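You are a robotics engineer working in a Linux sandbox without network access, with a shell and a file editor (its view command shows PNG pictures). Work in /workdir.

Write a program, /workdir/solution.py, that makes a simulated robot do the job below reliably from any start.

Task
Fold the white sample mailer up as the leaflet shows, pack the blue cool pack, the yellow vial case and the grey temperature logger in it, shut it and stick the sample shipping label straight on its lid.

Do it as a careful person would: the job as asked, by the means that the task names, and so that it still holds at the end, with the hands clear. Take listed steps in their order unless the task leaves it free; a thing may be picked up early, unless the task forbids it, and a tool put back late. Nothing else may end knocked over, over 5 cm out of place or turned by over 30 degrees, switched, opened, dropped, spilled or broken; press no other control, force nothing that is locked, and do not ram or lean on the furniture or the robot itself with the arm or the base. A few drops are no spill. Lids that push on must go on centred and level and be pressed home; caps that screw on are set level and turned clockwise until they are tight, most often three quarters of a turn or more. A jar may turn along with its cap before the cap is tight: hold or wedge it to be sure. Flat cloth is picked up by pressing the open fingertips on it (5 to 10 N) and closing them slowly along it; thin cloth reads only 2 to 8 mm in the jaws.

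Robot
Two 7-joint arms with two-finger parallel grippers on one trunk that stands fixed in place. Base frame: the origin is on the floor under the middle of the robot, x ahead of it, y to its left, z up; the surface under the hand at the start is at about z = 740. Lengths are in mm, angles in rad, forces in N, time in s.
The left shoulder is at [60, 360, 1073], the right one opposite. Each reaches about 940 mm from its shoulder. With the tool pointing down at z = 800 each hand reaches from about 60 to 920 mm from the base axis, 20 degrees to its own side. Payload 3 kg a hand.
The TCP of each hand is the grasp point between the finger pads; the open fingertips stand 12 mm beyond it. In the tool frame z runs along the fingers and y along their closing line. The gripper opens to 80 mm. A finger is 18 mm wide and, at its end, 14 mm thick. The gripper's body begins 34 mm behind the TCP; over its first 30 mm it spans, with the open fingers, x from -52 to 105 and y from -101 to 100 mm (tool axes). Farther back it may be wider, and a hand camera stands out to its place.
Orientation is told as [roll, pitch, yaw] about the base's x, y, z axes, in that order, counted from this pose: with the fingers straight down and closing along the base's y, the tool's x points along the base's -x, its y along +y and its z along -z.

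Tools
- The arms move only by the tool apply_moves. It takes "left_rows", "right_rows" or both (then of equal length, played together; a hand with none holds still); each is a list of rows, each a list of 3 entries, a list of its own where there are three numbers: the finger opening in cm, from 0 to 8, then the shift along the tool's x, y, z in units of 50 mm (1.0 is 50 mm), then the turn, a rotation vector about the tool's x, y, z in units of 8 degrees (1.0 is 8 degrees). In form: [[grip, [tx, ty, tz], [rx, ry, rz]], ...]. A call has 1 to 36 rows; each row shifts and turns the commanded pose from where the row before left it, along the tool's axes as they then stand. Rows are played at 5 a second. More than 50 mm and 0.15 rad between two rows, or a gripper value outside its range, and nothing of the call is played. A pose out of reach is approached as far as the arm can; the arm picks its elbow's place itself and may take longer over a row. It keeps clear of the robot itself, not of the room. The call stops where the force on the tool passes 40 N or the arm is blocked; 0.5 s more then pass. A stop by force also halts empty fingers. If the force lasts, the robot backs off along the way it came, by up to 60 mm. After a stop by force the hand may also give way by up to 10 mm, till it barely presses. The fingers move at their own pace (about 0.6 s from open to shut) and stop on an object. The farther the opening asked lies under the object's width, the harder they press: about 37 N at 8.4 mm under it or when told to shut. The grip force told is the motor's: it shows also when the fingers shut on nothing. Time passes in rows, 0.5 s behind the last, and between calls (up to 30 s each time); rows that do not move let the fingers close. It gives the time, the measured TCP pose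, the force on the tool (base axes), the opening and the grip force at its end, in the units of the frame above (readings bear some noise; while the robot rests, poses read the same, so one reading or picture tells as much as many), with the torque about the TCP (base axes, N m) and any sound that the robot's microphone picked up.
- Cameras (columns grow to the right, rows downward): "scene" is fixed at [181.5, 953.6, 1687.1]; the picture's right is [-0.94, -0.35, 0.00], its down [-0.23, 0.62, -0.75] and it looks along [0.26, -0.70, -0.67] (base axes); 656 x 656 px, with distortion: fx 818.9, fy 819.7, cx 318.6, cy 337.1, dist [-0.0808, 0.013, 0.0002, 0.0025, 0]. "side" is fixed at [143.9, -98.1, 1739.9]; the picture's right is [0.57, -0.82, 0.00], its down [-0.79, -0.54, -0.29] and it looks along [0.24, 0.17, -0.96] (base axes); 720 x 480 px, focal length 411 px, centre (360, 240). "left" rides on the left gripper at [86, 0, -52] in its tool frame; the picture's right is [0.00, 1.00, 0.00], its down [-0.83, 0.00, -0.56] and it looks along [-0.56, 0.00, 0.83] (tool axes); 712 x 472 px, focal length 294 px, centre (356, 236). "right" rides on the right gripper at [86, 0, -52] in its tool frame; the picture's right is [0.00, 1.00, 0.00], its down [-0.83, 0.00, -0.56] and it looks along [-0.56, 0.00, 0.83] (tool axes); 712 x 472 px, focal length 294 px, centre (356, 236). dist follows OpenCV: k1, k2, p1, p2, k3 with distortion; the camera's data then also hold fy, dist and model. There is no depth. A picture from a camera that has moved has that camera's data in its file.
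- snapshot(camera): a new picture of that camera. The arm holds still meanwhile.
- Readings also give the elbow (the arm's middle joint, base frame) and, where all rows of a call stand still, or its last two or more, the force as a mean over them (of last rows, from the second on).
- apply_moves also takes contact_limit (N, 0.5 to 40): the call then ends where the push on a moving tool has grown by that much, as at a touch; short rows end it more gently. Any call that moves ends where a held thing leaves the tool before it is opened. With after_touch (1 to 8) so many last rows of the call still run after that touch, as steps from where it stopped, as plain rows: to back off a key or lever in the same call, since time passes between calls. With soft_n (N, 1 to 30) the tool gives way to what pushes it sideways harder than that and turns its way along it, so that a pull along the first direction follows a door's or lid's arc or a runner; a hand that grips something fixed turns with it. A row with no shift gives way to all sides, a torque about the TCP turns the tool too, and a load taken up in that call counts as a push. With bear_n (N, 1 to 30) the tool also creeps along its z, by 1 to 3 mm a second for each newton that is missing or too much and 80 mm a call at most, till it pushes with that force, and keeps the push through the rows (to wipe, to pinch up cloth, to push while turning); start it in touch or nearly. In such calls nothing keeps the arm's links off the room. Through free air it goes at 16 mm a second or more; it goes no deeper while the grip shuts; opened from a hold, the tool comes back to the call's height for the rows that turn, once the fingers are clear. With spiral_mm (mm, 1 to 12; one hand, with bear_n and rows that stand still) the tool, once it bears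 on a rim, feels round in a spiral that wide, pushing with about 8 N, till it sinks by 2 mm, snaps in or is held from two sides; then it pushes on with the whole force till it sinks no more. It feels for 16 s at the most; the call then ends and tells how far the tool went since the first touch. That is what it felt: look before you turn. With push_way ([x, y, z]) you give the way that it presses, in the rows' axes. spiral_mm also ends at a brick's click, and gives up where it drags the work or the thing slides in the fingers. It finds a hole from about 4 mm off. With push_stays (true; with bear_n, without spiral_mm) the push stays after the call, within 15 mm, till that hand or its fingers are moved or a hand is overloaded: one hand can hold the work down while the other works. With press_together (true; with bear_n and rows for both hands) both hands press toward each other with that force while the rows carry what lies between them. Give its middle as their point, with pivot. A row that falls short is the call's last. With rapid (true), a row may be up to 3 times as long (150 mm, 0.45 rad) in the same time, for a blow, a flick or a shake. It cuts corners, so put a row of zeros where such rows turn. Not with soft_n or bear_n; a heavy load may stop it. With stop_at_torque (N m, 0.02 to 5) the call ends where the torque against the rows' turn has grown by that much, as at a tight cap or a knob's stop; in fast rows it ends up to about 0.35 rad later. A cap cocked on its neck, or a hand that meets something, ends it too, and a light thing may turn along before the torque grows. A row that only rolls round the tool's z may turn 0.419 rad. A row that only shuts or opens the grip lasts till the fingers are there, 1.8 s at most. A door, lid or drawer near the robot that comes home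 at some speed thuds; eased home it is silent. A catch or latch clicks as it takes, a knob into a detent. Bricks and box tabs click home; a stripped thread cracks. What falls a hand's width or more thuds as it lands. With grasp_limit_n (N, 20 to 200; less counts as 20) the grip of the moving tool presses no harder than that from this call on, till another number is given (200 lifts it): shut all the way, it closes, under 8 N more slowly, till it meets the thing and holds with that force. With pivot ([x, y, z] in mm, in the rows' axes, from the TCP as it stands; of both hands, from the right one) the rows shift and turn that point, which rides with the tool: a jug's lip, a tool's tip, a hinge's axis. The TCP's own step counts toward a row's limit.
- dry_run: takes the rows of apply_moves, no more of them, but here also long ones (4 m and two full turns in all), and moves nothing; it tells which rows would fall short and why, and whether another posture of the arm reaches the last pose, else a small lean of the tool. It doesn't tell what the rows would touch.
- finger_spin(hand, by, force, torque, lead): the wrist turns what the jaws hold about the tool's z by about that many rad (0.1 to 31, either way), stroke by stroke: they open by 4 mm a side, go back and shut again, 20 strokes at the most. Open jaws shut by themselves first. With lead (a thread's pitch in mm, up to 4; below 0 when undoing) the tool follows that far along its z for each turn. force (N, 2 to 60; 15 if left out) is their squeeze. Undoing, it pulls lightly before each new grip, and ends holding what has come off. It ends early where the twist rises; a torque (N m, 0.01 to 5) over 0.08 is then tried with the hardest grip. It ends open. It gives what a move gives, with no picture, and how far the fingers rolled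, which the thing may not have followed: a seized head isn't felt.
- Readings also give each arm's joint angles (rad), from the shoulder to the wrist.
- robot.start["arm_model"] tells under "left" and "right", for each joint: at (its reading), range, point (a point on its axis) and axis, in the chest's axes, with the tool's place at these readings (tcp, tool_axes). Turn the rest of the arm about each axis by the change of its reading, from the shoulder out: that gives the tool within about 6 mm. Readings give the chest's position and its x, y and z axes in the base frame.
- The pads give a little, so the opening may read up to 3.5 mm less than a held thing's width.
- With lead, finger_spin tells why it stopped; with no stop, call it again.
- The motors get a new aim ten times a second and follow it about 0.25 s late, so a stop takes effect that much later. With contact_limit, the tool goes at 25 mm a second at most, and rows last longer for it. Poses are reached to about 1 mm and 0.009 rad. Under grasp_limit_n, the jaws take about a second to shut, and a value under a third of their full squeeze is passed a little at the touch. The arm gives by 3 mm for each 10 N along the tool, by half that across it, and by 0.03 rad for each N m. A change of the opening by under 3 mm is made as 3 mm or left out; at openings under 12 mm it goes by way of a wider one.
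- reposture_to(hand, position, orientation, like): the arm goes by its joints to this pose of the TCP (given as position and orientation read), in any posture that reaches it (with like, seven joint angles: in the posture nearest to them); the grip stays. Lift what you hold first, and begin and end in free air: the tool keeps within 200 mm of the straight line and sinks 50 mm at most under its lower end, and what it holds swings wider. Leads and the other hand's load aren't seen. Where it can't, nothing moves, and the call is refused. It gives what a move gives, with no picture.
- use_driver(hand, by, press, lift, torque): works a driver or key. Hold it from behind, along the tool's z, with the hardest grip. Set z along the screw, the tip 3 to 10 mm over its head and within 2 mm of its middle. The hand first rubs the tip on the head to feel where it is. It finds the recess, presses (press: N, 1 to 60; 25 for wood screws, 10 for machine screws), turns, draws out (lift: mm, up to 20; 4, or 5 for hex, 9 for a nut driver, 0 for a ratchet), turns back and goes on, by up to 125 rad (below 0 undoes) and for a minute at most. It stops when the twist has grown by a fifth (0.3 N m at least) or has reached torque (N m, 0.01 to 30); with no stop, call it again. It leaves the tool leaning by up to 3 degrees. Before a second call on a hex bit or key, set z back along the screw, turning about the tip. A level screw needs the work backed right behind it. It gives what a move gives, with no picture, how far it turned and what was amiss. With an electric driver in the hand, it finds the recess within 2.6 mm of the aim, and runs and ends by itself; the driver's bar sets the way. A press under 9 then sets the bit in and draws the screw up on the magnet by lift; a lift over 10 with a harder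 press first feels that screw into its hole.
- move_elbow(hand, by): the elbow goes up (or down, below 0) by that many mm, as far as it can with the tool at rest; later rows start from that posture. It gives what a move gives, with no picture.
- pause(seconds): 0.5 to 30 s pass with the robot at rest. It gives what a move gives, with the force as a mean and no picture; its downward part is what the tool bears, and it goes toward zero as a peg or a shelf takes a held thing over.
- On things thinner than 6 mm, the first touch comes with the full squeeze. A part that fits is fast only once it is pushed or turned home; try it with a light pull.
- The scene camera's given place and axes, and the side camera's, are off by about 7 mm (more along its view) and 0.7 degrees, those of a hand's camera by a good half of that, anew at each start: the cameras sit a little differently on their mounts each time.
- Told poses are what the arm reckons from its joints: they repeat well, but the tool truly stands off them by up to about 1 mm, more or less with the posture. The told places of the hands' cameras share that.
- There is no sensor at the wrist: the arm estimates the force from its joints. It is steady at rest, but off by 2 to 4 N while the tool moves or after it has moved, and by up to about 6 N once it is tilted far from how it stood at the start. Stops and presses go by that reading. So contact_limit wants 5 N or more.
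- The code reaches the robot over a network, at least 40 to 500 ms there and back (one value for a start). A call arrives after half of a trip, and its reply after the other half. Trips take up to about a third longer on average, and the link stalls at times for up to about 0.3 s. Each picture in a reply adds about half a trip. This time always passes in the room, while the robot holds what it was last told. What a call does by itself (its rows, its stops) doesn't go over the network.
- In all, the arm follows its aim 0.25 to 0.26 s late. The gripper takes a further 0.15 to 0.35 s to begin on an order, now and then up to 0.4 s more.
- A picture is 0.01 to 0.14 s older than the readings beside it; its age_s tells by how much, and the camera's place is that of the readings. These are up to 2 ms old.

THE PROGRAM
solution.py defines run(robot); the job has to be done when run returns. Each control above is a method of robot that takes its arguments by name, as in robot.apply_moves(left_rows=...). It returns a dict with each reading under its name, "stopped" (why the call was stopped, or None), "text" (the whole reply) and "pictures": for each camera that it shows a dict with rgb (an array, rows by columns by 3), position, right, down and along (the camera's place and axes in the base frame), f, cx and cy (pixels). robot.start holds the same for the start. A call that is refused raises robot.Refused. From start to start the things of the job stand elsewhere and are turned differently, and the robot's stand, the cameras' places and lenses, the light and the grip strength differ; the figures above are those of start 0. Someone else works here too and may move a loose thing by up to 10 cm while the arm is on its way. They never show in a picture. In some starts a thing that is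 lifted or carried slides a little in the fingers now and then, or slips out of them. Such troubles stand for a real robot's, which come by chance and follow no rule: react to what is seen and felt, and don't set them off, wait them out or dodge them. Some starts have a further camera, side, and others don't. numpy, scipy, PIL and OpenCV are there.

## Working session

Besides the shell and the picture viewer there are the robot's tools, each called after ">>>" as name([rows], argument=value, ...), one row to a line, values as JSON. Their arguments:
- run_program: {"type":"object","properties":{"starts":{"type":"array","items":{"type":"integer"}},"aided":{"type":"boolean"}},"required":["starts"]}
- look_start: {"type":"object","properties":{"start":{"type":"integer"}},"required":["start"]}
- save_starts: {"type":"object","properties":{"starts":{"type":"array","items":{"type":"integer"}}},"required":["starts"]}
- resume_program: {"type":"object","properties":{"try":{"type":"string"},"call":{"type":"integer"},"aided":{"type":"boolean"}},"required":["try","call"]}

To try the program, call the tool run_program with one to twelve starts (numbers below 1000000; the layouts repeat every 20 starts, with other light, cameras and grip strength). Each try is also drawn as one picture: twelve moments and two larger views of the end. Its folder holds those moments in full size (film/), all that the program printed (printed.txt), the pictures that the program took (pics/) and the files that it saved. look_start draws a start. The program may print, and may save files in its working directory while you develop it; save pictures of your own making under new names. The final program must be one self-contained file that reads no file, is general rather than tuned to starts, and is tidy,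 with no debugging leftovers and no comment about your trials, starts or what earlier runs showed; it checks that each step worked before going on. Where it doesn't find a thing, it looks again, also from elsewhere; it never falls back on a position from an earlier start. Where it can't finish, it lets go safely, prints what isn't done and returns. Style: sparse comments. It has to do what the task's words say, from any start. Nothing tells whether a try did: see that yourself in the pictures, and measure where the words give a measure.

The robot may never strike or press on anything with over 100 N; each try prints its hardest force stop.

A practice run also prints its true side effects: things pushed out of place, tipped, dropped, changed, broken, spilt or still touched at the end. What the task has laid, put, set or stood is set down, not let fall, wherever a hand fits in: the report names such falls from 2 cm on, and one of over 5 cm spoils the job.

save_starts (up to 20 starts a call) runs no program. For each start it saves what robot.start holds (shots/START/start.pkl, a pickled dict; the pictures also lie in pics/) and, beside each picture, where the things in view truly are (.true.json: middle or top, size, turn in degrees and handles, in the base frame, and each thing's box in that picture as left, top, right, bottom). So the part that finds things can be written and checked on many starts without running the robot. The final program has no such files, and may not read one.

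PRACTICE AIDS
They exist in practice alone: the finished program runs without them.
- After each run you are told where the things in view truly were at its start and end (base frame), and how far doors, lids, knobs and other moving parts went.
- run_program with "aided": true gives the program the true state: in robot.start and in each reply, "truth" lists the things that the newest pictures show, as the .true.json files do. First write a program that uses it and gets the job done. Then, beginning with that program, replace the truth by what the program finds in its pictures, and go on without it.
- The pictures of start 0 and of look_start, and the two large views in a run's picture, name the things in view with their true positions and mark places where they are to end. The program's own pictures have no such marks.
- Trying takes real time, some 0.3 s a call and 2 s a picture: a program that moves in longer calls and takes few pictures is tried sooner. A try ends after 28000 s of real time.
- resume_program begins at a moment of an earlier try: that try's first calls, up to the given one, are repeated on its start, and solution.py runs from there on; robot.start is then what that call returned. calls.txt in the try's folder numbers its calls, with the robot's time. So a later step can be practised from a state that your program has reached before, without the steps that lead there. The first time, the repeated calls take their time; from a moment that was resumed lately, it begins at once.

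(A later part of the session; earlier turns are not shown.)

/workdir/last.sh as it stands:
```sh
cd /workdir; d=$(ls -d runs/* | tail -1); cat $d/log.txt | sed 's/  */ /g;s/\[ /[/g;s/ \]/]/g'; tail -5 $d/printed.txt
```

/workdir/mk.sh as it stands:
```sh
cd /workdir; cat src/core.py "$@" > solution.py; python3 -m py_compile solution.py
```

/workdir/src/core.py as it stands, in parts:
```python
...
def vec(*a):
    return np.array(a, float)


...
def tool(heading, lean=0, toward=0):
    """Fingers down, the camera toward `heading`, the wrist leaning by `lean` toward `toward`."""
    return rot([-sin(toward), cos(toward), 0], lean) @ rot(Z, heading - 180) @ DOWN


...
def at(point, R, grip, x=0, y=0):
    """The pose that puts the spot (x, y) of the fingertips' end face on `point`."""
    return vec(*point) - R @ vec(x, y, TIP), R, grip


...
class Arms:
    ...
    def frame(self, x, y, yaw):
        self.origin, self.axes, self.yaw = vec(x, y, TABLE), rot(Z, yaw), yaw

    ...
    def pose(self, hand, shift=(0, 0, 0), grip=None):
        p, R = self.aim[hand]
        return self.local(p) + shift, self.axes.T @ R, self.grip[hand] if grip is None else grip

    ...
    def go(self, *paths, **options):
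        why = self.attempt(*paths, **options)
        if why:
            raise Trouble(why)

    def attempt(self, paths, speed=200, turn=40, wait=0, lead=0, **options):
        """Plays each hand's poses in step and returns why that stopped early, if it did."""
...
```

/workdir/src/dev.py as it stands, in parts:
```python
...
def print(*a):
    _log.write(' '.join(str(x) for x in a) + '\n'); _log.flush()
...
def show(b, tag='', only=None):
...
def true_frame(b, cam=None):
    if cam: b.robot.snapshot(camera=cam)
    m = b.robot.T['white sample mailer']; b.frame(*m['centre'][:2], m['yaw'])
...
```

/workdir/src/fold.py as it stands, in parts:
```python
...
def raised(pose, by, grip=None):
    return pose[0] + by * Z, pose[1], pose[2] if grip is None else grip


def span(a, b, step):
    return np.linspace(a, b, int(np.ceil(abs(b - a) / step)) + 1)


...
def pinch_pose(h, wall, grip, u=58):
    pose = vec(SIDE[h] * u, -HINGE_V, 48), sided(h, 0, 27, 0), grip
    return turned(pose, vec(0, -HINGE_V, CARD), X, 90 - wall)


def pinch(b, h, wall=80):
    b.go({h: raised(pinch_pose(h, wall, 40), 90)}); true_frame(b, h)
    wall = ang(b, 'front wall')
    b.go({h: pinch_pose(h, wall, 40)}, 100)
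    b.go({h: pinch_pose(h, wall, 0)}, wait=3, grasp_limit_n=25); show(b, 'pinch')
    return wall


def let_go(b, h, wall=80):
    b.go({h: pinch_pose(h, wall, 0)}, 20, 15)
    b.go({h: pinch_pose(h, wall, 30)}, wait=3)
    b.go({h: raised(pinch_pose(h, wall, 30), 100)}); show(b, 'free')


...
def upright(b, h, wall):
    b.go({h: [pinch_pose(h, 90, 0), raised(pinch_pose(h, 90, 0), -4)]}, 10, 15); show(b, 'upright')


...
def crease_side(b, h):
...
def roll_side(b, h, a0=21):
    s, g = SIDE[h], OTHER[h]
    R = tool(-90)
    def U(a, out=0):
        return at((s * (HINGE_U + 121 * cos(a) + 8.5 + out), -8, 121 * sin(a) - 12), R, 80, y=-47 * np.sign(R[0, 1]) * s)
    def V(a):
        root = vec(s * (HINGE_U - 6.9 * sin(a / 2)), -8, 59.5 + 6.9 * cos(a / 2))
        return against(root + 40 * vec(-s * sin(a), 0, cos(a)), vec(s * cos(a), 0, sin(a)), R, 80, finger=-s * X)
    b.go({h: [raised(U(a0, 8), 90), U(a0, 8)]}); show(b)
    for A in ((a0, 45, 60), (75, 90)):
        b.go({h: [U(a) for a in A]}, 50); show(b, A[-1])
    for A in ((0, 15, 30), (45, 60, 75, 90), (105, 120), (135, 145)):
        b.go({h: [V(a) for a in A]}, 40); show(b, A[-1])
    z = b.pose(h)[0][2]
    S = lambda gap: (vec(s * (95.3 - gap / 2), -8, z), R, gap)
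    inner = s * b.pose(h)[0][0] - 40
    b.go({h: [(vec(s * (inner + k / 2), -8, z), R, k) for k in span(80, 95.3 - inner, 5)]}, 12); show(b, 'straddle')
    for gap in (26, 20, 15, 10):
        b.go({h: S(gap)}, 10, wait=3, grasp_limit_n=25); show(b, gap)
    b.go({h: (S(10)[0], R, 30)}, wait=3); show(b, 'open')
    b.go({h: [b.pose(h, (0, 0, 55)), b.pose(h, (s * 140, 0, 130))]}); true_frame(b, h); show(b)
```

```bash
cd /workdir; cat > r.py <<'E'
def main(b):
    b.frame(510,20,-90)
    h='right';s=1;R=tool(-90)
    S = lambda gap,z: (vec(s * (95.3 - gap / 2), -8, z), R, gap)
    for gap,z in ((31,34),(31,30),(31,27),(31,24),(26,24),(20,24),(15,24),(10,24),(6,24)):
        b.go({h: S(gap,z)}, 10, wait=4, grasp_limit_n=25); show(b, (gap,z))
    b.attempt({h: (S(10,24)[0], R, 30)}, wait=3); show(b, 'open')
    b.attempt({h: [b.pose(h, (0, 0, 75)), b.pose(h, (s * 140, 0, 130))]}); true_frame(b, h); show(b)
E
./mk.sh src/dev.py src/fold.py r.py; sed -n 122,126p runs/034_start11/calls.txt
```

```text
122 297.8 s apply_moves
123 299.0 s apply_moves
124 304.8 s apply_moves
125 306.4 s apply_moves
126 307.9 s apply_moves
```

>>> resume_program(try="034_start11", call=124, aided=true)

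```text
start 11: the program ran to its end; ended at 326 s after 14 calls; force stops 0; side effects: wm box front is still touched; picture: runs/035_start11/film.png
truly, at the start (base frame, mm): white sample mailer middle [461.0, -40.0, 741.0], turned -95.0 degrees; blue cool pack middle [453.0, 276.0, 748.0], turned -2.0 degrees; white sample mailer inside top [465.0, -40.0, 743.0], turned -95.0 degrees; yellow vial case middle [680.0, 150.0, 749.0], turned -160.0 degrees; grey temperature logger middle [466.0, -414.0, 748.0], turned 57.0 degrees; sample shipping label middle [649.0, -354.0, 815.0], turned -106.0 degrees; white sample mailer left back ear middle [553.0, 68.0, 741.0], turned to 0.0 degrees (shut 90.0, open 0.0); white sample mailer left lid wing middle [639.0, 50.0, 741.0], turned to 0.0 degrees (shut 90.0, open 0.0); white sample mailer left inner wall middle [475.0, 146.0, 741.0], turned to 0.0 degrees (shut 90.0, open 0.0); white sample mailer left wall top middle [473.0, 115.0, 741.0], turned to 0.0 degrees (shut 90.0, open 0.0); white sample mailer left outer wall middle [470.0, 82.0, 741.0], turned to -0.0 degrees (shut 90.0, open 0.0); label feeder middle [690.0, -366.0, 777.0], turned -106.0 degrees; white sample mailer right inner wall middle [446.0, -226.0, 741.0], turned to 0.0 degrees (shut 90.0, open 0.0); white sample mailer right wall top middle [448.0, -194.0, 741.0], turned to 0.0 degrees (shut 90.0, open 0.0); white sample mailer right back ear middle [535.0, -161.0, 741.0], turned to 0.0 degrees (shut 90.0, open 0.0); white sample mailer lid middle [630.0, -53.0, 741.0], turned to -0.0 degrees (shut 90.0, open 0.0)
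truly, at the end (base frame, mm): white sample mailer middle [512.0, 19.0, 742.0], turned -90.0 degrees; blue cool pack middle [453.0, 276.0, 748.0], turned -2.0 degrees; white sample mailer inside top [516.0, 19.0, 743.0], turned -90.0 degrees; yellow vial case middle [660.0, 121.0, 749.0], turned -160.0 degrees; grey temperature logger middle [466.0, -414.0, 748.0], turned 57.0 degrees; sample shipping label middle [649.0, -354.0, 815.0], turned -106.0 degrees; white sample mailer left front ear middle [481.0, 111.0, 769.0], turned to 85.3 degrees (shut 90.0, open 0.0); white sample mailer front wall middle [456.0, 19.0, 770.0], turned to 89.9 degrees (shut 90.0, open 0.0); white sample mailer left outer wall middle [513.0, 141.0, 742.0], turned to 0.6 degrees (shut 90.0, open 0.0); white sample mailer left back ear middle [548.0, 111.0, 772.0], turned to 84.3 degrees (shut 90.0, open 0.0); white sample mailer back wall middle [573.0, 18.0, 770.0], turned to 81.9 degrees (shut 90.0, open 0.0); white sample mailer right wall top middle [512.0, -111.0, 790.0], turned to 33.2 degrees (shut 90.0, open 0.0); white sample mailer left lid wing middle [578.0, 122.0, 855.0], turned to 1.4 degrees (shut 90.0, open 0.0); white sample mailer left inner wall middle [513.0, 205.0, 743.0], turned to -0.0 degrees (shut 90.0, open 0.0); white sample mailer lid middle [579.0, 18.0, 854.0], turned to 6.6 degrees (shut 90.0, open 0.0); white sample mailer right front ear middle [481.0, -73.0, 769.0], turned to 86.6 degrees (shut 90.0, open 0.0)
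truly, parts that move: white sample mailer left back ear turns from 90 (shut) to 0 (open) degrees: 0 at the start, -9.6 to 143.1 on the way, 84.3 at the end; white sample mailer left lid wing turns from 90 (shut) to 0 (open) degrees: 0 at the start, 0 to 11.5 on the way, 1.4 at the end; white sample mailer left inner wall turns from 90 (shut) to 0 (open) degrees: 0 at the start, 0 to 0 on the way, -0 at the end; white sample mailer left wall top turns from 90 (shut) to 0 (open) degrees: 0 at the start, 0 to 0 on the way, 0 at the end; white sample mailer left outer wall turns from 90 (shut) to 0 (open) degrees: -0 at the start, -0 to 0.6 on the way, 0.6 at the end; white sample mailer right inner wall turns from 90 (shut) to 0 (open) degrees: 0 at the start, 0 to 119.7 on the way, 100.6 at the end; white sample mailer right wall top turns from 90 (shut) to 0 (open) degrees: 0 at the start, -0.3 to 65 on the way, 33.2 at the end; white sample mailer right back ear turns from 90 (shut) to 0 (open) degrees: 0 at the start, -9.6 to 145.9 on the way, 90.2 at the end
```

```bash
cd /workdir; ./last.sh | sed 's/ l\[[^|]* r\[/ r[/' | cut -c1-220
```

```text
[1 t=307 (31, 34)] r[80.8 -7.4 35.7] e[1. 0.6 1.7] F[9 1 8] g31 | box [2. 2. 1.] y0.0 t0 bw=78 fw=90 lbe=84 lfe=85 rbe=93 rfe=90 riw=100 row=90 rwt=50
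[2 t=309 (31, 30)] r[80.4 -7.3 32.4] e[0.6 0.7 2.4] F[8 0 7] g31 | box [2. 2. 1.] y0.0 t0 bw=78 fw=90 lbe=84 lfe=85 rbe=92 rfe=90 riw=102 row=90 rwt=50
[3 t=311 (31, 27)] r[80.5 -7.4 30.6] e[0.7 0.6 3.6] F[9 0 10] g31 | box [2. 2. 1.] y0.0 t0 bw=79 fw=90 lbe=84 lfe=85 rbe=92 rfe=90 riw=102 row=90 rwt=51
[4 t=313 (31, 24)] r[80. -7.2 30.3] e[0.2 0.8 6.3] F[11 -4 18] g32 | box [1. 2. 1.] y0.0 t0 bw=79 fw=90 lbe=84 lfe=85 rbe=93 rfe=92 riw=98 row=90 rwt=54
[5 t=315 (26, 24)] r[82.2 -7.2 30.1] e[-0.1 0.8 6.1] F[7 -3 18] g29 | box [1. 2. 1.] y0.0 t0 bw=79 fw=90 lbe=84 lfe=85 rbe=89 rfe=89 riw=100 row=89 rwt=56
[6 t=317 (20, 24)] r[85.1 -7.3 30.2] e[-0.2 0.7 6.2] F[5 -2 18] g23 | box [1. 2. 1.] y0.0 t0 bw=80 fw=90 lbe=84 lfe=85 rbe=89 rfe=90 riw=106 row=89 rwt=57
[7 t=319 (15, 24)] r[87.3 -7.1 30.2] e[-0.5 0.9 6.2] F[6 -1 16] g18 | box [1. 2. 1.] y0.0 t0 bw=80 fw=90 lbe=84 lfe=85 rbe=89 rfe=90 riw=111 row=89 rwt=58
[8 t=320 (10, 24)] r[90. -7.2 29.9] e[-0.3 0.8 5.9] F[7 -1 16] g12 | box [1. 2. 1.] y0.0 t0 bw=81 fw=90 lbe=84 lfe=85 rbe=90 rfe=90 riw=117 row=90 rwt=58
[9 t=322 (6, 24)] r[91.5 -7.2 29.8] e[-0.8 0.8 5.8] F[4 -2 17] g9 | box [1. 2. 1.] y0.0 t0 bw=81 fw=90 lbe=84 lfe=85 rbe=90 rfe=90 riw=120 row=90 rwt=60
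[10 t=323 open] r[90.2 -6.9 29.3] e[-0.1 1.1 5.3] F[7 -2 15] g30 | box [1. 2. 1.] y0.0 t0 bw=82 fw=90 lbe=84 lfe=85 rbe=90 rfe=90 riw=101 row=90 rwt=65
[12 t=325] r[229.2 -10.5 154.2] e[-0.1 -0.5 0.2] F[2 2 1] g30 | box [0. 0. 2.] y0.0 t0 bw=82 fw=90 lbe=84 lfe=85 llw=1 l=7 rwt=33
[14 t=325 end] r[229.2 -10.5 154.2] e[-0.1 -0.5 0.2] F[2 2 1] g30 | box [0. 0. 2.] y0.0 t0 bw=82 fw=90 lbe=84 lfe=85 llw=1 l=7 rwt=33
[0.2 0.4 0.4 2.4 1.3 0.2 -2.2] [0.3 0.1 -0. 2.5 0. 0.6 0.3]
```

```bash
cd /workdir; cat > r.py <<'E'
def main(b):
    b.frame(510,20,-90)
    h='right';s=1;R=tool(-90)
    S = lambda gap,z: (vec(s * (95.3 - gap / 2), -8, z), R, gap)
    for gap,z in ((31,34),(22,28),(16,24),(16,21),(16,18.5),(16,16),(12,16),(8,16),(8,14)):
        b.attempt({h: S(gap,z)}, 6, wait=5, grasp_limit_n=25); show(b, (gap,z))
    b.attempt({h: (S(10,34)[0], R, 30)}, 10, wait=3); show(b, 'open')
    b.attempt({h: [b.pose(h, (0, 0, 75)), b.pose(h, (s * 140, 0, 130))]}); true_frame(b, h); show(b)
E
./mk.sh src/dev.py src/fold.py r.py
```

```text
(no output)
```

>>> resume_program(try="034_start11", call=124, aided=true)

```text
start 11: the program ran to its end; ended at 333 s after 14 calls; force stops 1, the hardest at 40 N; side effects: wm box front is still touched; picture: runs/036_start11/film.png
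truly, at the start (base frame, mm): white sample mailer middle [461.0, -40.0, 741.0], turned -95.0 degrees; blue cool pack middle [453.0, 276.0, 748.0], turned -2.0 degrees; white sample mailer inside top [465.0, -40.0, 743.0], turned -95.0 degrees; yellow vial case middle [680.0, 150.0, 749.0], turned -160.0 degrees; grey temperature logger middle [466.0, -414.0, 748.0], turned 57.0 degrees; sample shipping label middle [649.0, -354.0, 815.0], turned -106.0 degrees; white sample mailer left back ear middle [553.0, 68.0, 741.0], turned to 0.0 degrees (shut 90.0, open 0.0); white sample mailer left lid wing middle [639.0, 50.0, 741.0], turned to 0.0 degrees (shut 90.0, open 0.0); white sample mailer left inner wall middle [475.0, 146.0, 741.0], turned to 0.0 degrees (shut 90.0, open 0.0); white sample mailer left wall top middle [473.0, 115.0, 741.0], turned to 0.0 degrees (shut 90.0, open 0.0); white sample mailer left outer wall middle [470.0, 82.0, 741.0], turned to -0.0 degrees (shut 90.0, open 0.0); label feeder middle [690.0, -366.0, 777.0], turned -106.0 degrees; white sample mailer right inner wall middle [446.0, -226.0, 741.0], turned to 0.0 degrees (shut 90.0, open 0.0); white sample mailer right wall top middle [448.0, -194.0, 741.0], turned to 0.0 degrees (shut 90.0, open 0.0); white sample mailer right back ear middle [535.0, -161.0, 741.0], turned to 0.0 degrees (shut 90.0, open 0.0); white sample mailer lid middle [630.0, -53.0, 741.0], turned to -0.0 degrees (shut 90.0, open 0.0)
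truly, at the end (base frame, mm): white sample mailer middle [513.0, 19.0, 742.0], turned -90.0 degrees; white sample mailer inside top [517.0, 19.0, 743.0], turned -90.0 degrees; yellow vial case middle [660.0, 121.0, 749.0], turned -160.0 degrees; grey temperature logger middle [466.0, -414.0, 748.0], turned 57.0 degrees; sample shipping label middle [649.0, -354.0, 815.0], turned -106.0 degrees; white sample mailer left front ear middle [481.0, 111.0, 769.0], turned to 85.3 degrees (shut 90.0, open 0.0); white sample mailer front wall middle [456.0, 19.0, 770.0], turned to 89.9 degrees (shut 90.0, open 0.0); white sample mailer left back ear middle [546.0, 111.0, 770.0], turned to 84.3 degrees (shut 90.0, open 0.0); white sample mailer left outer wall middle [513.0, 141.0, 742.0], turned to 0.6 degrees (shut 90.0, open 0.0); white sample mailer back wall middle [570.0, 19.0, 771.0], turned to 87.9 degrees (shut 90.0, open 0.0); white sample mailer left lid wing middle [567.0, 122.0, 855.0], turned to 1.4 degrees (shut 90.0, open 0.0); white sample mailer lid middle [567.0, 19.0, 854.0], turned to 6.6 degrees (shut 90.0, open 0.0); white sample mailer left inner wall middle [513.0, 206.0, 742.0], turned to -0.0 degrees (shut 90.0, open 0.0); white sample mailer right lid wing middle [567.0, -84.0, 855.0], turned to 0.0 degrees (shut 90.0, open 0.0); white sample mailer right inner wall middle [512.0, -67.0, 772.0], turned to 98.7 degrees (shut 90.0, open 0.0); white sample mailer right wall top middle [512.0, -71.0, 800.0], turned to 80.5 degrees (shut 90.0, open 0.0)
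truly, parts that move: white sample mailer left back ear turns from 90 (shut) to 0 (open) degrees: 0 at the start, 0 to 84.3 on the way, 84.3 at the end; white sample mailer left lid wing turns from 90 (shut) to 0 (open) degrees: 0 at the start, 0 to 1.4 on the way, 1.4 at the end; white sample mailer left inner wall turns from 90 (shut) to 0 (open) degrees: 0 at the start, 0 to 0 on the way, -0 at the end; white sample mailer left wall top turns from 90 (shut) to 0 (open) degrees: 0 at the start, 0 to 0 on the way, 0 at the end; white sample mailer left outer wall turns from 90 (shut) to 0 (open) degrees: -0 at the start, -0 to 0.6 on the way, 0.6 at the end; white sample mailer right inner wall turns from 90 (shut) to 0 (open) degrees: 0 at the start, 0 to 113.3 on the way, 98.7 at the end; white sample mailer right wall top turns from 90 (shut) to 0 (open) degrees: 0 at the start, 0 to 80.5 on the way, 80.5 at the end; white sample mailer right back ear turns from 90 (shut) to 0 (open) degrees: 0 at the start, 0 to 92.7 on the way, 89.5 at the end
```

```bash
cd /workdir; ./last.sh | sed 's/ l\[[^|]* r\[/ r[/' | cut -c1-220
```

```text
[1 t=308 (31, 34)] r[80.7 -7.5 35.8] e[0.9 0.5 1.8] F[10 0 8] g31 | box [2. 2. 1.] y0.0 t0 bw=78 fw=90 lbe=84 lfe=85 rbe=93 rfe=90 riw=100 row=90 rwt=50
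[2 t=311 (22, 28)] r[84.2 -7.2 30.5] e[-0.1 0.8 2.5] F[7 -2 9] g23 | box [1. 2. 1.] y0.0 t0 bw=79 fw=90 lbe=84 lfe=85 rbe=91 rfe=90 riw=110 row=90 rwt=52
[3 t=314 (16, 24)] r[86.4 -7. 30.4] e[-0.9 1. 6.4] F[6 -3 17] g19 | box [1. 2. 1.] y0.0 t0 bw=80 fw=90 lbe=84 lfe=85 rbe=89 rfe=90 riw=113 row=90 rwt=53
[4 t=316 (16, 21)] r[86.6 -7. 30.2] e[-0.7 1. 9.2] F[7 -3 24] g19 | box [1. 2. 1.] y0.0 t0 bw=81 fw=90 lbe=84 lfe=85 rbe=89 rfe=90 riw=112 row=90 rwt=55
[5 t=318 (16, 18.5)] r[86.6 -6.9 30.] e[-0.7 1.1 11.5] F[8 -5 28] g19 | box [1. 2. 1.] y0.0 t0 bw=81 fw=90 lbe=84 lfe=85 rbe=89 rfe=90 riw=110 row=90 rwt=58
[6 t=320 (16, 16)] r[86.5 -7.1 29.9] e[-0.8 0.9 13.9] F[9 -6 33] g19 | box [1. 2. 1.] y0.0 t0 bw=81 fw=90 lbe=84 lfe=85 rbe=89 rfe=90 riw=106 row=89 rwt=62
 ! 7 stopped in row 2 (right hand): the force on the tool passed its limit at 40 N 
[7 t=321 (12, 16)] r[88.7 -5.7 29.6] e[0. 0. 0.] F[5 2 1] g12 | box [0. 4. 2.] y0.0 t0 bw=81 fw=90 lbe=84 lfe=85 rbe=90 rfe=90 riw=112 row=90 rwt=64
[8 t=325 (8, 16)] r[89.6 -6.1 29.] e[-1.7 1.9 13.] F[7 -3 29] g10 | box [0. 3. 2.] y0.0 t0 bw=82 fw=90 lbe=84 lfe=85 rbe=90 rfe=90 riw=112 row=90 rwt=68
[9 t=327 (8, 14)] r[89.5 -6. 28.5] e[-1.8 2. 14.5] F[7 -5 33] g10 | box [0. 3. 2.] y0.0 t0 bw=83 fw=90 lbe=84 lfe=85 rbe=90 rfe=90 riw=106 row=90 rwt=73
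 ! 10 heard: click, click
[10 t=331 open] r[89.5 -8.9 33.7] e[-0.8 -0.9 -0.3] F[1 0 -2] g30 | box [1. 3. 1.] y0.0 t0 bw=88 fw=90 lbe=84 lfe=85 rbe=90 rfe=90 riw=99 row=90 rwt=80
[12 t=332] r[229.2 -12.3 163.7] e[-0.1 -1.3 -0.3] F[1 0 0] g30 | box [0. 0. 2.] y0.0 t0 bw=88 fw=90 lbe=84 lfe=85 llw=1 l=7 riw=99 rwt=80
[14 t=332 end] r[229.2 -12.3 163.7] e[-0.1 -1.3 -0.3] F[1 0 0] g30 | box [0. 0. 2.] y0.0 t0 bw=88 fw=90 lbe=84 lfe=85 llw=1 l=7 riw=99 rwt=80
[0.2 0.4 0.4 2.4 1.3 0.2 -2.2] [0.4 0. -0. 2.5 0. 0.6 0.3]
```

```bash
cd /workdir; python3 - <<'E'
s=open('src/fold.py').read()
a=s.index("    S = lambda gap: (vec(s * (95.3")
s=s[:a]+'''    S = lambda gap, z: (vec(s * (95.3 - gap / 2), -8, z), R, gap)
    inner = s * b.pose(h)[0][0] - 40
    b.go({h: [(vec(s * (inner + k / 2), -8, z), R, k) for k in span(80, 95.3 - inner, 5)]}, 12); show(b, 'straddle')
    for gap, z in ((24, 36), (17, 32), (12, 29), (12, 27), (12, 25), (12, 22), (12, 19)):
        b.go({h: S(gap, z)}, 8, wait=4, grasp_limit_n=25); show(b, (gap, z))
        if 'click' in b.read['text']:
            print({k: v for k, v in b.read.items() if not k.startswith(('left', 'right', 'chest', 'truth', 'text', 'pic'))})
            break
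    b.go({h: (S(12, 34)[0], R, 30)}, 15, wait=3); show(b, 'open')
    b.go({h: [b.pose(h, (0, 0, 65)), b.pose(h, (s * 140, 0, 130))]}); true_frame(b, h); show(b)
'''
open('src/fold.py','w').write(s)
E
cat > r.py <<'E'
def main(b):
    b.frame(510,20,-90)
    b.grip['left']=0
    let_go(b,'left',88)
    b.go({'left':at((-300,-20,240),tool(180),80),'right':at((200,-20,200),tool(0),40)})
    w=pinch(b,'right');upright(b,'right',w)
    crease_side(b,'left');roll_side(b,'left');let_go(b,'right',90)
E
./mk.sh src/dev.py src/fold.py r.py; python3 fake.py "[(510,20)]" "b.go({'right':pinch_pose('right',90,0),'left':at((-300,-20,240),tool(180),80)});crease_side(b,'left');roll_side(b,'left')" 2>&1 | tail
```

```text
-- 510 20
roll_side:194 gap 19  
roll_side:196 gap 19  
roll_side:196 gap 21  
roll_side:196 gap 23  
roll_side:196 gap 23  
roll_side:196 gap 21  
roll_side:196 gap 19  
roll_side:196 gap 16  
roll_side:200 gap 19  
```

>>> resume_program(try="036_start11", call=136, aided=true)

```text
start 11: the program ran to its end; ended at 386 s after 27 calls; force stops 1, the hardest at 40 N; side effects: wm box front is still touched; wm box left side is still touched; wm box left inner is still touched; picture: runs/037_start11/film.png
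truly, at the start (base frame, mm): white sample mailer middle [461.0, -40.0, 741.0], turned -95.0 degrees; blue cool pack middle [453.0, 276.0, 748.0], turned -2.0 degrees; white sample mailer inside top [465.0, -40.0, 743.0], turned -95.0 degrees; yellow vial case middle [680.0, 150.0, 749.0], turned -160.0 degrees; grey temperature logger middle [466.0, -414.0, 748.0], turned 57.0 degrees; sample shipping label middle [649.0, -354.0, 815.0], turned -106.0 degrees; white sample mailer left back ear middle [553.0, 68.0, 741.0], turned to 0.0 degrees (shut 90.0, open 0.0); white sample mailer left lid wing middle [639.0, 50.0, 741.0], turned to 0.0 degrees (shut 90.0, open 0.0); white sample mailer left inner wall middle [475.0, 146.0, 741.0], turned to 0.0 degrees (shut 90.0, open 0.0); white sample mailer left wall top middle [473.0, 115.0, 741.0], turned to 0.0 degrees (shut 90.0, open 0.0); white sample mailer left outer wall middle [470.0, 82.0, 741.0], turned to -0.0 degrees (shut 90.0, open 0.0); label feeder middle [690.0, -366.0, 777.0], turned -106.0 degrees; white sample mailer right inner wall middle [446.0, -226.0, 741.0], turned to 0.0 degrees (shut 90.0, open 0.0); white sample mailer right wall top middle [448.0, -194.0, 741.0], turned to 0.0 degrees (shut 90.0, open 0.0); white sample mailer right back ear middle [535.0, -161.0, 741.0], turned to 0.0 degrees (shut 90.0, open 0.0); white sample mailer lid middle [630.0, -53.0, 741.0], turned to -0.0 degrees (shut 90.0, open 0.0)
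truly, at the end (base frame, mm): white sample mailer middle [513.0, 23.0, 742.0], turned -92.0 degrees; yellow vial case middle [660.0, 121.0, 749.0], turned -160.0 degrees; grey temperature logger middle [466.0, -414.0, 748.0], turned 57.0 degrees; sample shipping label middle [649.0, -354.0, 815.0], turned -106.0 degrees; white sample mailer left inner wall middle [516.0, 97.0, 773.0], turned to 55.2 degrees (shut 90.0, open 0.0); white sample mailer left outer wall middle [517.0, 116.0, 771.0], turned to 90.4 degrees (shut 90.0, open 0.0); white sample mailer left wall top middle [516.0, 112.0, 799.0], turned to 99.2 degrees (shut 90.0, open 0.0); white sample mailer left front ear middle [485.0, 114.0, 769.0], turned to 89.9 degrees (shut 90.0, open 0.0); white sample mailer front wall middle [457.0, 25.0, 770.0], turned to 90.1 degrees (shut 90.0, open 0.0); white sample mailer right inner wall middle [510.0, -63.0, 772.0], turned to 98.8 degrees (shut 90.0, open 0.0); white sample mailer right wall top middle [510.0, -67.0, 800.0], turned to 80.4 degrees (shut 90.0, open 0.0); white sample mailer right outer wall middle [510.0, -70.0, 771.0], turned to 89.6 degrees (shut 90.0, open 0.0); white sample mailer right back ear middle [542.0, -68.0, 770.0], turned to 89.5 degrees (shut 90.0, open 0.0); white sample mailer left lid wing middle [570.0, 124.0, 855.0], turned to 1.4 degrees (shut 90.0, open 0.0); white sample mailer back wall middle [571.0, 21.0, 771.0], turned to 88.2 degrees (shut 90.0, open 0.0); white sample mailer lid middle [567.0, 21.0, 854.0], turned to 6.5 degrees (shut 90.0, open 0.0)
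truly, parts that move: white sample mailer left back ear turns from 90 (shut) to 0 (open) degrees: 0 at the start, 0 to 90 on the way, 90 at the end; white sample mailer left lid wing turns from 90 (shut) to 0 (open) degrees: 0 at the start, 0 to 1.4 on the way, 1.4 at the end; white sample mailer left inner wall turns from 90 (shut) to 0 (open) degrees: 0 at the start, 0 to 55.2 on the way, 55.2 at the end; white sample mailer left wall top turns from 90 (shut) to 0 (open) degrees: 0 at the start, 0 to 99.2 on the way, 99.2 at the end; white sample mailer left outer wall turns from 90 (shut) to 0 (open) degrees: -0 at the start, -0 to 90.4 on the way, 90.4 at the end; white sample mailer right inner wall turns from 90 (shut) to 0 (open) degrees: 0 at the start, 0 to 113.3 on the way, 98.8 at the end; white sample mailer right wall top turns from 90 (shut) to 0 (open) degrees: 0 at the start, 0 to 80.5 on the way, 80.4 at the end; white sample mailer right back ear turns from 90 (shut) to 0 (open) degrees: 0 at the start, 0 to 92.7 on the way, 89.5 at the end
```

```bash
cd /workdir; ./last.sh | cut -c1-230
```

```text
[3 t=337 free] l[-58.5 -58.2 148.6] e[-0.5 -0.1 0.6] F[0 0 -1] g30 | box [-2. 2. 2.] y-2.0 t0 bw=88 fw=90 lbe=84 lfe=85 llw=1 l=6 row=90 rwt=80 tf=12
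[8 t=346 pinch] r[58. -56.3 47.5] e[0. 0.3 -0.5] F[2 0 1] g3 | box [-0. 1. 2.] y0.0 t0 bw=88 fw=90 lbe=84 lfe=85 l=6 rbe=90 riw=99 row=90 rwt=80
[9 t=347 upright] r[58. -56.1 47.5] e[-0. 0.4 3.5] F[3 -2 12] g3 | box [-0. 1. 1.] y0.0 t0 bw=88 fw=90 lbe=84 lfe=85 l=6 rbe=90 riw=99 row=90 rwt=80
[11 t=352 20] r[48.8 -56.5 98.4] e[-0.2 -0. -0.5] F[3 -1 0] g3 | box [9. 0.3 36.] y0.0 t19 bw=88 fw=90 lbe=84 lfe=85 l=6 rbe=90 riw=99 row=90 rwt=80
[12 t=355 40] r[24.4 -56.2 135.1] e[-0.3 0.3 -1.3] F[3 0 2] g3 | box [8. 0.3 63.] y0.0 t39 bw=88 fw=90 lbe=84 lfe=85 l=6 rbe=90 riw=99 row=90 rwt=80
[13 t=356 60] r[-10.4 -56.4 156.4] e[-0.5 0.1 -1.4] F[5 1 3] g3 | box [-2. -0.1 83.] y0.0 t59 bw=88 fw=90 lbe=86 lfe=87 l=6 rbe=90 riw=99 row=90 rwt=80
[15 t=364] r[56.8 -56.2 47.7] e[-1.2 0.3 -0.3] F[2 0 7] g3 | box [-3. 0.9 2.] y0.0 t0 bw=88 fw=90 lbe=84 lfe=85 l=6 rbe=90 riw=99 row=90 rwt=80
[16 t=365] r[56.5 -56.1 47.4] e[-1.5 0.4 3.4] F[0 0 14] g3 | box [-3. 0.9 2.] y0.0 t0 bw=88 fw=90 lbe=84 lfe=85 l=6 rbe=90 riw=99 row=90 rwt=80
[17 t=367] l[-268.8 -7.3 43.8] e[1. 0.7 0.1] F[1 1 -1] g80 r[56.6 -55.9 47.4] e[-1.4 0.6 3.4] F[0 -1 14] g3 | box [-3. 0.9 2.] y0.0 t0 bw=88 fw=90 liw=1 low=29 l=6 rbe=90 riw=99 row=90 rwt=80
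[18 t=370 60] l[-209.8 -7.6 105.4] e[-0.5 0.4 0.3] F[0 1 0] g79 r[56.8 -55.8 47.3] e[-1.2 0.7 3.3] F[2 0 14] g3 | box [-2. 0.9 2.] y0.0 t0 bw=88 fw=90 liw=5 llw=1 low=56 rbe=90 riw=99 row=90 rwt=80
[19 t=372 90] l[-148.9 -7.6 120.8] e[-0.1 0.4 -0.5] F[0 2 0] g79 r[56.8 -55.8 47.3] e[-1.2 0.7 3.3] F[3 -1 14] g3 | box [-2. 0.9 2.] y0.0 t0 fw=90 lbe=89 lfe=89 liw=6 llw=1 low=86 rbe=90 riw=99 row=90 rwt=80
[20 t=374 30] l[-125.2 -7.7 116.8] e[-0.1 0.3 -0.1] F[-1 1 1] g79 r[57. -55.6 47.3] e[-1. 0.9 3.3] F[3 -1 14] g3 | box [-2. 0.9 2.] y0.0 t0 fw=90 lbe=90 lfe=90 liw=13 llw=1 low=90 rbe=90 riw=99 row=90 rwt=80
[21 t=376 90] l[-95.2 -7.5 78.7] e[0.2 0.5 0.5] F[0 -1 1] g80 r[57. -55.6 47.3] e[-1. 0.9 3.3] F[2 1 12] g3 | box [-2. 0.9 2.] y0.0 t0 fw=90 lbe=90 lfe=90 liw=13 llw=1 low=90 rbe=90 riw=99 row=90 rwt=80
[22 t=377 120] l[-96.8 -7.7 60.6] e[0.4 0.3 1.] F[1 -1 3] g80 r[57. -55.6 47.2] e[-1. 0.9 3.2] F[3 -1 14] g3 | box [-2. 0.9 1.] y0.0 t0 fw=90 lbe=90 lfe=90 liw=11 llw=1 low=90 rbe=90 riw=99 row=90 rwt=80
[23 t=378 145] l[-104.2 -7.4 46.7] e[0.6 0.6 1.4] F[1 -1 3] g80 r[57. -55.6 47.2] e[-1. 0.9 3.2] F[4 -1 15] g3 | box [-2. 0.9 1.] y0.0 t0 fw=90 lbe=90 lfe=90 liw=38 llw=1 low=90 rbe=90 riw=99 row=90 rwt=80
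[24 t=383 straddle] l[-82.2 -7.4 46.2] e[-2.1 0.6 0.9] F[-2 -1 4] g31 r[57. -55.7 47.2] e[-1. 0.8 3.2] F[4 -1 13] g3 | box [-2. 0.9 1.] y0.0 t0 fw=90 lbe=89 lfe=90 liw=42 llw=1 low=89 rbe=90 riw=99 row=90 rwt=80
 ! 25 stopped in row 7 (left hand): the held thing left the tool; the commanded pose is now the measured one
[25 t=385 TROUBLE stopped in row 7 (left hand): the held t] l[-83.8 -6.5 40.5] e[0. 0. 0.] F[1 -1 1] g24 | box [-1. 1. 2.] y0.0 t0 fw=90 lbe=90 lfe=90 liw=55 llw=1 low=90 rbe=90 riw=99 row=90 rwt=80
[27 t=385 end] l[-83.8 -6.5 40.5] e[0. 0. 0.] F[1 -1 1] g24 | box [-1. 1. 2.] y0.0 t0 bw=88 fw=90 lfe=90 liw=55 llw=1 low=90 lwt=99 l=6 rbe=90 riw=99 row=90 rwt=80
[0.2 0.5 0.3 2.3 -0.3 0.4 0.7] [0.4 0.5 0.4 2.3 1.3 0.2 -2.2]
```

```bash
cd /workdir; cat > r.py <<'E'
def main(b):
    b.frame(510,20,-90)
    h='left';s=-1;R=tool(-90)
    b.aim['right']=(b.origin+b.axes@raised(pinch_pose('right',90,0),-4)[0], b.axes@pinch_pose('right',90,0)[1]); b.grip['right']=0
    S = lambda gap, z: (vec(s * (95.3 - gap / 2), -8, z), R, gap)
    for gap, z in ((24, 36), (17, 34), (12, 32), (9,32), (12, 29), (12, 27), (12, 25), (12, 22), (12, 19)):
        b.attempt({h: S(gap, z)}, 8, wait=4, grasp_limit_n=25); show(b, (gap, z))
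        if 'click' in b.read['text']:
            print({k: v for k, v in b.read.items() if not k.startswith(('left', 'right', 'chest', 'truth', 'text', 'pic'))})
            break
    b.attempt({h: (S(12, 34)[0], R, 30)}, 15, wait=3); show(b, 'open')
    b.go({h: [b.pose(h, (0, 0, 65)), b.pose(h, (s * 140, 0, 130))]}); true_frame(b, h); show(b)
    let_go(b,'right',90)
    b.go({'left':at((-300,-20,240),tool(180),80),'right':at((0,-20,230),tool(-90),80)})
E
./mk.sh src/dev.py src/fold.py r.py
```

```text
(no output)
```

>>> resume_program(try="037_start11", call=161, aided=true)

```text
start 11: the program ran to its end; ended at 414 s after 18 calls; force stops 1, the hardest at 42 N; side effects: none; picture: runs/038_start11/film.png
truly, at the start (base frame, mm): white sample mailer middle [461.0, -40.0, 741.0], turned -95.0 degrees; blue cool pack middle [453.0, 276.0, 748.0], turned -2.0 degrees; white sample mailer inside top [465.0, -40.0, 743.0], turned -95.0 degrees; yellow vial case middle [680.0, 150.0, 749.0], turned -160.0 degrees; grey temperature logger middle [466.0, -414.0, 748.0], turned 57.0 degrees; sample shipping label middle [649.0, -354.0, 815.0], turned -106.0 degrees; white sample mailer left back ear middle [553.0, 68.0, 741.0], turned to 0.0 degrees (shut 90.0, open 0.0); white sample mailer left lid wing middle [639.0, 50.0, 741.0], turned to 0.0 degrees (shut 90.0, open 0.0); white sample mailer left inner wall middle [475.0, 146.0, 741.0], turned to 0.0 degrees (shut 90.0, open 0.0); white sample mailer left wall top middle [473.0, 115.0, 741.0], turned to 0.0 degrees (shut 90.0, open 0.0); white sample mailer left outer wall middle [470.0, 82.0, 741.0], turned to -0.0 degrees (shut 90.0, open 0.0); label feeder middle [690.0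, -366.0, 777.0], turned -106.0 degrees; white sample mailer right inner wall middle [446.0, -226.0, 741.0], turned to 0.0 degrees (shut 90.0, open 0.0); white sample mailer right wall top middle [448.0, -194.0, 741.0], turned to 0.0 degrees (shut 90.0, open 0.0); white sample mailer right back ear middle [535.0, -161.0, 741.0], turned to 0.0 degrees (shut 90.0, open 0.0); white sample mailer lid middle [630.0, -53.0, 741.0], turned to -0.0 degrees (shut 90.0, open 0.0)
truly, at the end (base frame, mm): white sample mailer middle [523.0, 22.0, 741.0], turned -89.0 degrees; blue cool pack middle [453.0, 276.0, 748.0], turned -2.0 degrees; white sample mailer inside top [527.0, 22.0, 743.0], turned -89.0 degrees; yellow vial case middle [660.0, 121.0, 749.0], turned -160.0 degrees; grey temperature logger middle [466.0, -414.0, 748.0], turned 57.0 degrees; sample shipping label middle [649.0, -354.0, 815.0], turned -106.0 degrees; white sample mailer tuck flap middle [565.0, 23.0, 933.0], turned to 11.9 degrees (shut 90.0, open 0.0); white sample mailer lid middle [576.0, 23.0, 854.0], turned to 6.4 degrees (shut 90.0, open 0.0); white sample mailer left lid wing middle [574.0, 127.0, 855.0], turned to 1.3 degrees (shut 90.0, open 0.0); white sample mailer right lid wing middle [578.0, -80.0, 855.0], turned to 0.0 degrees (shut 90.0, open 0.0); white sample mailer left inner wall middle [521.0, 124.0, 806.0], turned to 43.8 degrees (shut 90.0, open 0.0); white sample mailer right wall top middle [524.0, -68.0, 800.0], turned to 80.4 degrees (shut 90.0, open 0.0); white sample mailer front wall middle [466.0, 21.0, 770.0], turned to 90.1 degrees (shut 90.0, open 0.0); white sample mailer back wall middle [580.0, 23.0, 771.0], turned to 88.3 degrees (shut 90.0, open 0.0);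 white sample mailer left wall top middle [521.0, 151.0, 790.0], turned to 58.3 degrees (shut 90.0, open 0.0); white sample mailer left front ear middle [490.0, 113.0, 769.0], turned to 86.8 degrees (shut 90.0, open 0.0)
truly, parts that move: white sample mailer left back ear turns from 90 (shut) to 0 (open) degrees: 0 at the start, 0 to 90 on the way, 85.3 at the end; white sample mailer left lid wing turns from 90 (shut) to 0 (open) degrees: 0 at the start, 0 to 1.4 on the way, 1.3 at the end; white sample mailer left inner wall turns from 90 (shut) to 0 (open) degrees: 0 at the start, 0 to 79.3 on the way, 43.8 at the end; white sample mailer left wall top turns from 90 (shut) to 0 (open) degrees: 0 at the start, 0 to 58.5 on the way, 58.3 at the end; white sample mailer left outer wall turns from 90 (shut) to 0 (open) degrees: -0 at the start, -0 to 90.4 on the way, 88.5 at the end; white sample mailer right inner wall turns from 90 (shut) to 0 (open) degrees: 0 at the start, 0 to 98.8 on the way, 98.8 at the end; white sample mailer right wall top turns from 90 (shut) to 0 (open) degrees: 0 at the start, 0 to 80.5 on the way, 80.4 at the end; white sample mailer right back ear turns from 90 (shut) to 0 (open) degrees: 0 at the start, 0 to 0 on the way, 0 at the end
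```

```bash
cd /workdir; ./last.sh | cut -c1-230; ls runs/038*/pics
```

```text
[1 t=388 (24, 36)] l[-85. -5.9 38.7] e[-1.7 2.1 2.7] F[-5 5 5] g24 r[55.3 -56.4 46.9] e[-2.7 0.1 2.9] F[9 -3 1] g3 | box [-2. 1. 2.] y-1.0 t0 bw=88 fw=90 lbe=90 lfe=90 liw=56 llw=1 low=90 l=6 riw=99 row=90 rwt=80
[2 t=390 (17, 34)] l[-86.5 -6.8 38.] e[0.3 1.2 4.] F[-1 1 10] g22 r[55.3 -56.2 46.9] e[-2.7 0.3 2.9] F[8 -2 0] g3 | box [-2. 1. 2.] y-1.0 t0 bw=88 fw=91 lbe=90 lfe=90 liw=65 llw=1 low=90 l=6 riw=99 row=90 rwt=80
[3 t=392 (12, 32)] l[-88.1 -6.6 37.7] e[1.2 1.4 5.7] F[1 0 13] g20 r[54.8 -56. 46.9] e[-3.2 0.5 2.9] F[8 -3 0] g3 | box [-3. 1. 2.] y-1.0 t0 bw=88 fw=91 lbe=90 lfe=90 liw=69 llw=1 low=90 l=6 riw=99 row=90 rwt=80
[4 t=393 (9, 32)] l[-88.5 -6.5 37.7] e[2.3 1.5 5.7] F[2 0 13] g20 r[54.6 -56.1 47.1] e[-3.4 0.4 3.1] F[8 -2 -1] g3 | box [-3. 1. 1.] y-1.0 t0 bw=88 fw=90 lbe=90 lfe=90 liw=69 llw=1 low=90 l=6 riw=99 row=90 rwt=80
[5 t=395 (12, 29)] l[-88.3 -6.5 37.7] e[1. 1.5 8.7] F[-1 -2 21] g20 r[54.6 -56.1 47.1] e[-3.4 0.4 3.1] F[7 -2 -1] g3 | box [-3. 2. 1.] y-1.0 t0 bw=88 fw=90 lbe=90 lfe=90 liw=72 llw=1 low=90 l=6 riw=99 row=90 rwt=80
[6 t=397 (12, 27)] l[-88.3 -6.5 37.7] e[1. 1.5 10.7] F[-2 -3 25] g20 r[54.6 -56.1 47.1] e[-3.4 0.4 3.1] F[8 -2 -1] g3 | box [-3. 2. 1.] y-1.0 t0 bw=88 fw=90 lbe=90 lfe=90 liw=73 llw=1 low=90 l=6 riw=99 row=90 rwt=80
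[7 t=399 (12, 25)] l[-88.2 -6.4 37.7] e[1.1 1.6 12.7] F[-3 -5 31] g20 r[54.6 -56.1 47.1] e[-3.4 0.4 3.1] F[7 -1 -2] g3 | box [-3. 2. 1.] y-1.0 t0 bw=88 fw=90 lbe=90 lfe=90 liw=74 llw=1 low=90 l=6 riw=99 row=90 rwt=80
[8 t=400 (12, 22)] l[-88.1 -6.3 37.5] e[1.2 1.7 15.5] F[-4 -7 38] g20 r[54.6 -56.1 47.1] e[-3.4 0.4 3.1] F[7 -1 -2] g3 | box [-3. 2. 1.] y-1.0 t0 bw=88 fw=90 lbe=90 lfe=90 liw=75 llw=1 low=90 l=6 riw=99 row=90 rwt=80
 ! 9 stopped in row 2 (left hand): the force on the tool passed its limit at 42 N 
[9 t=402 (12, 19)] l[-88.8 -5.6 37.7] e[0. 0. 0.] F[-1 -1 0] g19 | box [-3. 2. 2.] y-1.0 t0 bw=88 fw=90 lbe=90 lfe=90 liw=79 llw=1 low=90 l=6 riw=99 row=90 rwt=80
[10 t=403 open] l[-87.9 -8.1 33.7] e[1.4 -0.1 -0.3] F[3 -2 0] g30 | box [-4. 2. 2.] y-1.0 t0 bw=88 fw=90 lbe=89 lfe=89 liw=72 llw=1 low=88 l=6 riw=99 row=90 rwt=80
[12 t=405] l[-223.2 -18. 164.8] e[1.6 -0.1 0.8] F[0 1 -1] g30 | box [0. 0. 2.] y0.0 t1 bw=88 fw=90 lfe=87 llw=1 lwt=58 l=6 riw=99 row=90 rwt=80
[15 t=410 free] r[55.5 -55.4 152.3] e[-2.5 1.1 4.3] F[2 0 0] g30 | box [-1.2 7. 2.] y1.0 t0 fw=90 liw=44 llw=1 lwt=58 l=6 riw=99 row=90 rwt=80 tf=12
[18 t=413 end] l[-296.9 -20.8 253.6] e[3.1 -0.8 1.3] F[1 0 1] g79 r[-2.1 -16.2 246.2] e[-2.1 3.8 3.9] F[2 -1 -1] g80 | box [1.6 11.1 1.] y3.0 t0 bw=88 fw=90 lfe=87 liw=44 llw=1 lwt=58 l=6 rwt=80 tf=12
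[-0. -0.2 0.1 2.5 0. 0.8 -1.5] [0.7 0.2 -0. 2. 0. 0.9 0.8]
217_left.json
217_left.png
223_left.json
223_left.png
224_right.json
224_right.png
```

```bash
cd /workdir; cat > r.py <<'E'
def main(b):
    b.frame(510,20,-90)
    h='left';s=-1;R=tool(-90)
    b.aim['right']=(b.origin+b.axes@raised(pinch_pose('right',90,0),-4)[0], b.axes@pinch_pose('right',90,0)[1]); b.grip['right']=0
    S = lambda gap, z: (vec(s * (96 - gap / 2), -8, z), R, gap)
    for gap, z in ((38, 40), (34, 32), (26, 33), (20,35), (14, 37), (8, 39), (4,39), (13, 37), (13, 28), (13, 25), (13, 22)):
        b.attempt({h: S(gap, z)}, 8, wait=4, grasp_limit_n=25); show(b, (gap, z))
        if 'click' in b.read['text']:
            print({k: v for k, v in b.read.items() if not k.startswith(('left', 'right', 'chest', 'truth', 'text', 'pic'))})
            break
    b.attempt({h: (S(12, 34)[0], R, 30)}, 15, wait=3); show(b, 'open')
    b.go({h: [b.pose(h, (0, 0, 65)), b.pose(h, (s * 140, 0, 130))]}); show(b)
    let_go(b,'right',90)
    b.go({'left':at((-300,-20,240),tool(180),80),'right':at((0,-20,230),tool(-90),80)})
E
./mk.sh src/dev.py src/fold.py r.py
```

```text
(no output)
```

>>> resume_program(try="037_start11", call=160, aided=true)

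```text
start 11: the program ran to its end; ended at 421 s after 19 calls; force stops 0; side effects: none; picture: runs/039_start11/film.png
truly, at the start (base frame, mm): white sample mailer middle [461.0, -40.0, 741.0], turned -95.0 degrees; blue cool pack middle [453.0, 276.0, 748.0], turned -2.0 degrees; white sample mailer inside top [465.0, -40.0, 743.0], turned -95.0 degrees; yellow vial case middle [680.0, 150.0, 749.0], turned -160.0 degrees; grey temperature logger middle [466.0, -414.0, 748.0], turned 57.0 degrees; sample shipping label middle [649.0, -354.0, 815.0], turned -106.0 degrees; white sample mailer left back ear middle [553.0, 68.0, 741.0], turned to 0.0 degrees (shut 90.0, open 0.0); white sample mailer left lid wing middle [639.0, 50.0, 741.0], turned to 0.0 degrees (shut 90.0, open 0.0); white sample mailer left inner wall middle [475.0, 146.0, 741.0], turned to 0.0 degrees (shut 90.0, open 0.0); white sample mailer left wall top middle [473.0, 115.0, 741.0], turned to 0.0 degrees (shut 90.0, open 0.0); white sample mailer left outer wall middle [470.0, 82.0, 741.0], turned to -0.0 degrees (shut 90.0, open 0.0); label feeder middle [690.0, -366.0, 777.0], turned -106.0 degrees; white sample mailer right inner wall middle [446.0, -226.0, 741.0], turned to 0.0 degrees (shut 90.0, open 0.0); white sample mailer right wall top middle [448.0, -194.0, 741.0], turned to 0.0 degrees (shut 90.0, open 0.0); white sample mailer right back ear middle [535.0, -161.0, 741.0], turned to 0.0 degrees (shut 90.0, open 0.0); white sample mailer lid middle [630.0, -53.0, 741.0], turned to -0.0 degrees (shut 90.0, open 0.0)
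truly, at the end (base frame, mm): white sample mailer middle [519.0, 19.0, 741.0], turned -88.0 degrees; blue cool pack middle [453.0, 276.0, 748.0], turned -2.0 degrees; white sample mailer inside top [523.0, 19.0, 743.0], turned -88.0 degrees; yellow vial case middle [660.0, 121.0, 749.0], turned -160.0 degrees; grey temperature logger middle [466.0, -414.0, 748.0], turned 57.0 degrees; sample shipping label middle [649.0, -354.0, 815.0], turned -106.0 degrees; white sample mailer tuck flap middle [562.0, 21.0, 933.0], turned to 11.9 degrees (shut 90.0, open 0.0); white sample mailer lid middle [573.0, 21.0, 854.0], turned to 6.3 degrees (shut 90.0, open 0.0); white sample mailer left lid wing middle [568.0, 124.0, 855.0], turned to 1.3 degrees (shut 90.0, open 0.0); white sample mailer right lid wing middle [577.0, -82.0, 855.0], turned to 0.0 degrees (shut 90.0, open 0.0); white sample mailer left inner wall middle [515.0, 118.0, 799.0], turned to 58.8 degrees (shut 90.0, open 0.0); white sample mailer right wall top middle [523.0, -71.0, 800.0], turned to 80.4 degrees (shut 90.0, open 0.0); white sample mailer front wall middle [463.0, 17.0, 770.0], turned to 90.2 degrees (shut 90.0, open 0.0); white sample mailer back wall middle [576.0, 21.0, 771.0], turned to 88.2 degrees (shut 90.0, open 0.0); white sample mailer left wall top middle [514.0, 147.0, 790.0], turned to 58.0 degrees (shut 90.0, open 0.0); white sample mailer left front ear middle [484.0, 109.0, 769.0], turned to 86.9 degrees (shut 90.0, open 0.0)
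truly, parts that move: white sample mailer left back ear turns from 90 (shut) to 0 (open) degrees: 0 at the start, 0 to 90 on the way, 85.3 at the end; white sample mailer left lid wing turns from 90 (shut) to 0 (open) degrees: 0 at the start, 0 to 1.4 on the way, 1.3 at the end; white sample mailer left inner wall turns from 90 (shut) to 0 (open) degrees: 0 at the start, 0 to 109.4 on the way, 58.8 at the end; white sample mailer left wall top turns from 90 (shut) to 0 (open) degrees: 0 at the start, 0 to 58 on the way, 58 at the end; white sample mailer left outer wall turns from 90 (shut) to 0 (open) degrees: -0 at the start, -0 to 90.4 on the way, 51.9 at the end; white sample mailer right inner wall turns from 90 (shut) to 0 (open) degrees: 0 at the start, 0 to 98.8 on the way, 98.8 at the end; white sample mailer right wall top turns from 90 (shut) to 0 (open) degrees: 0 at the start, 0 to 80.5 on the way, 80.4 at the end; white sample mailer right back ear turns from 90 (shut) to 0 (open) degrees: 0 at the start, 0 to 0 on the way, 0 at the end
```

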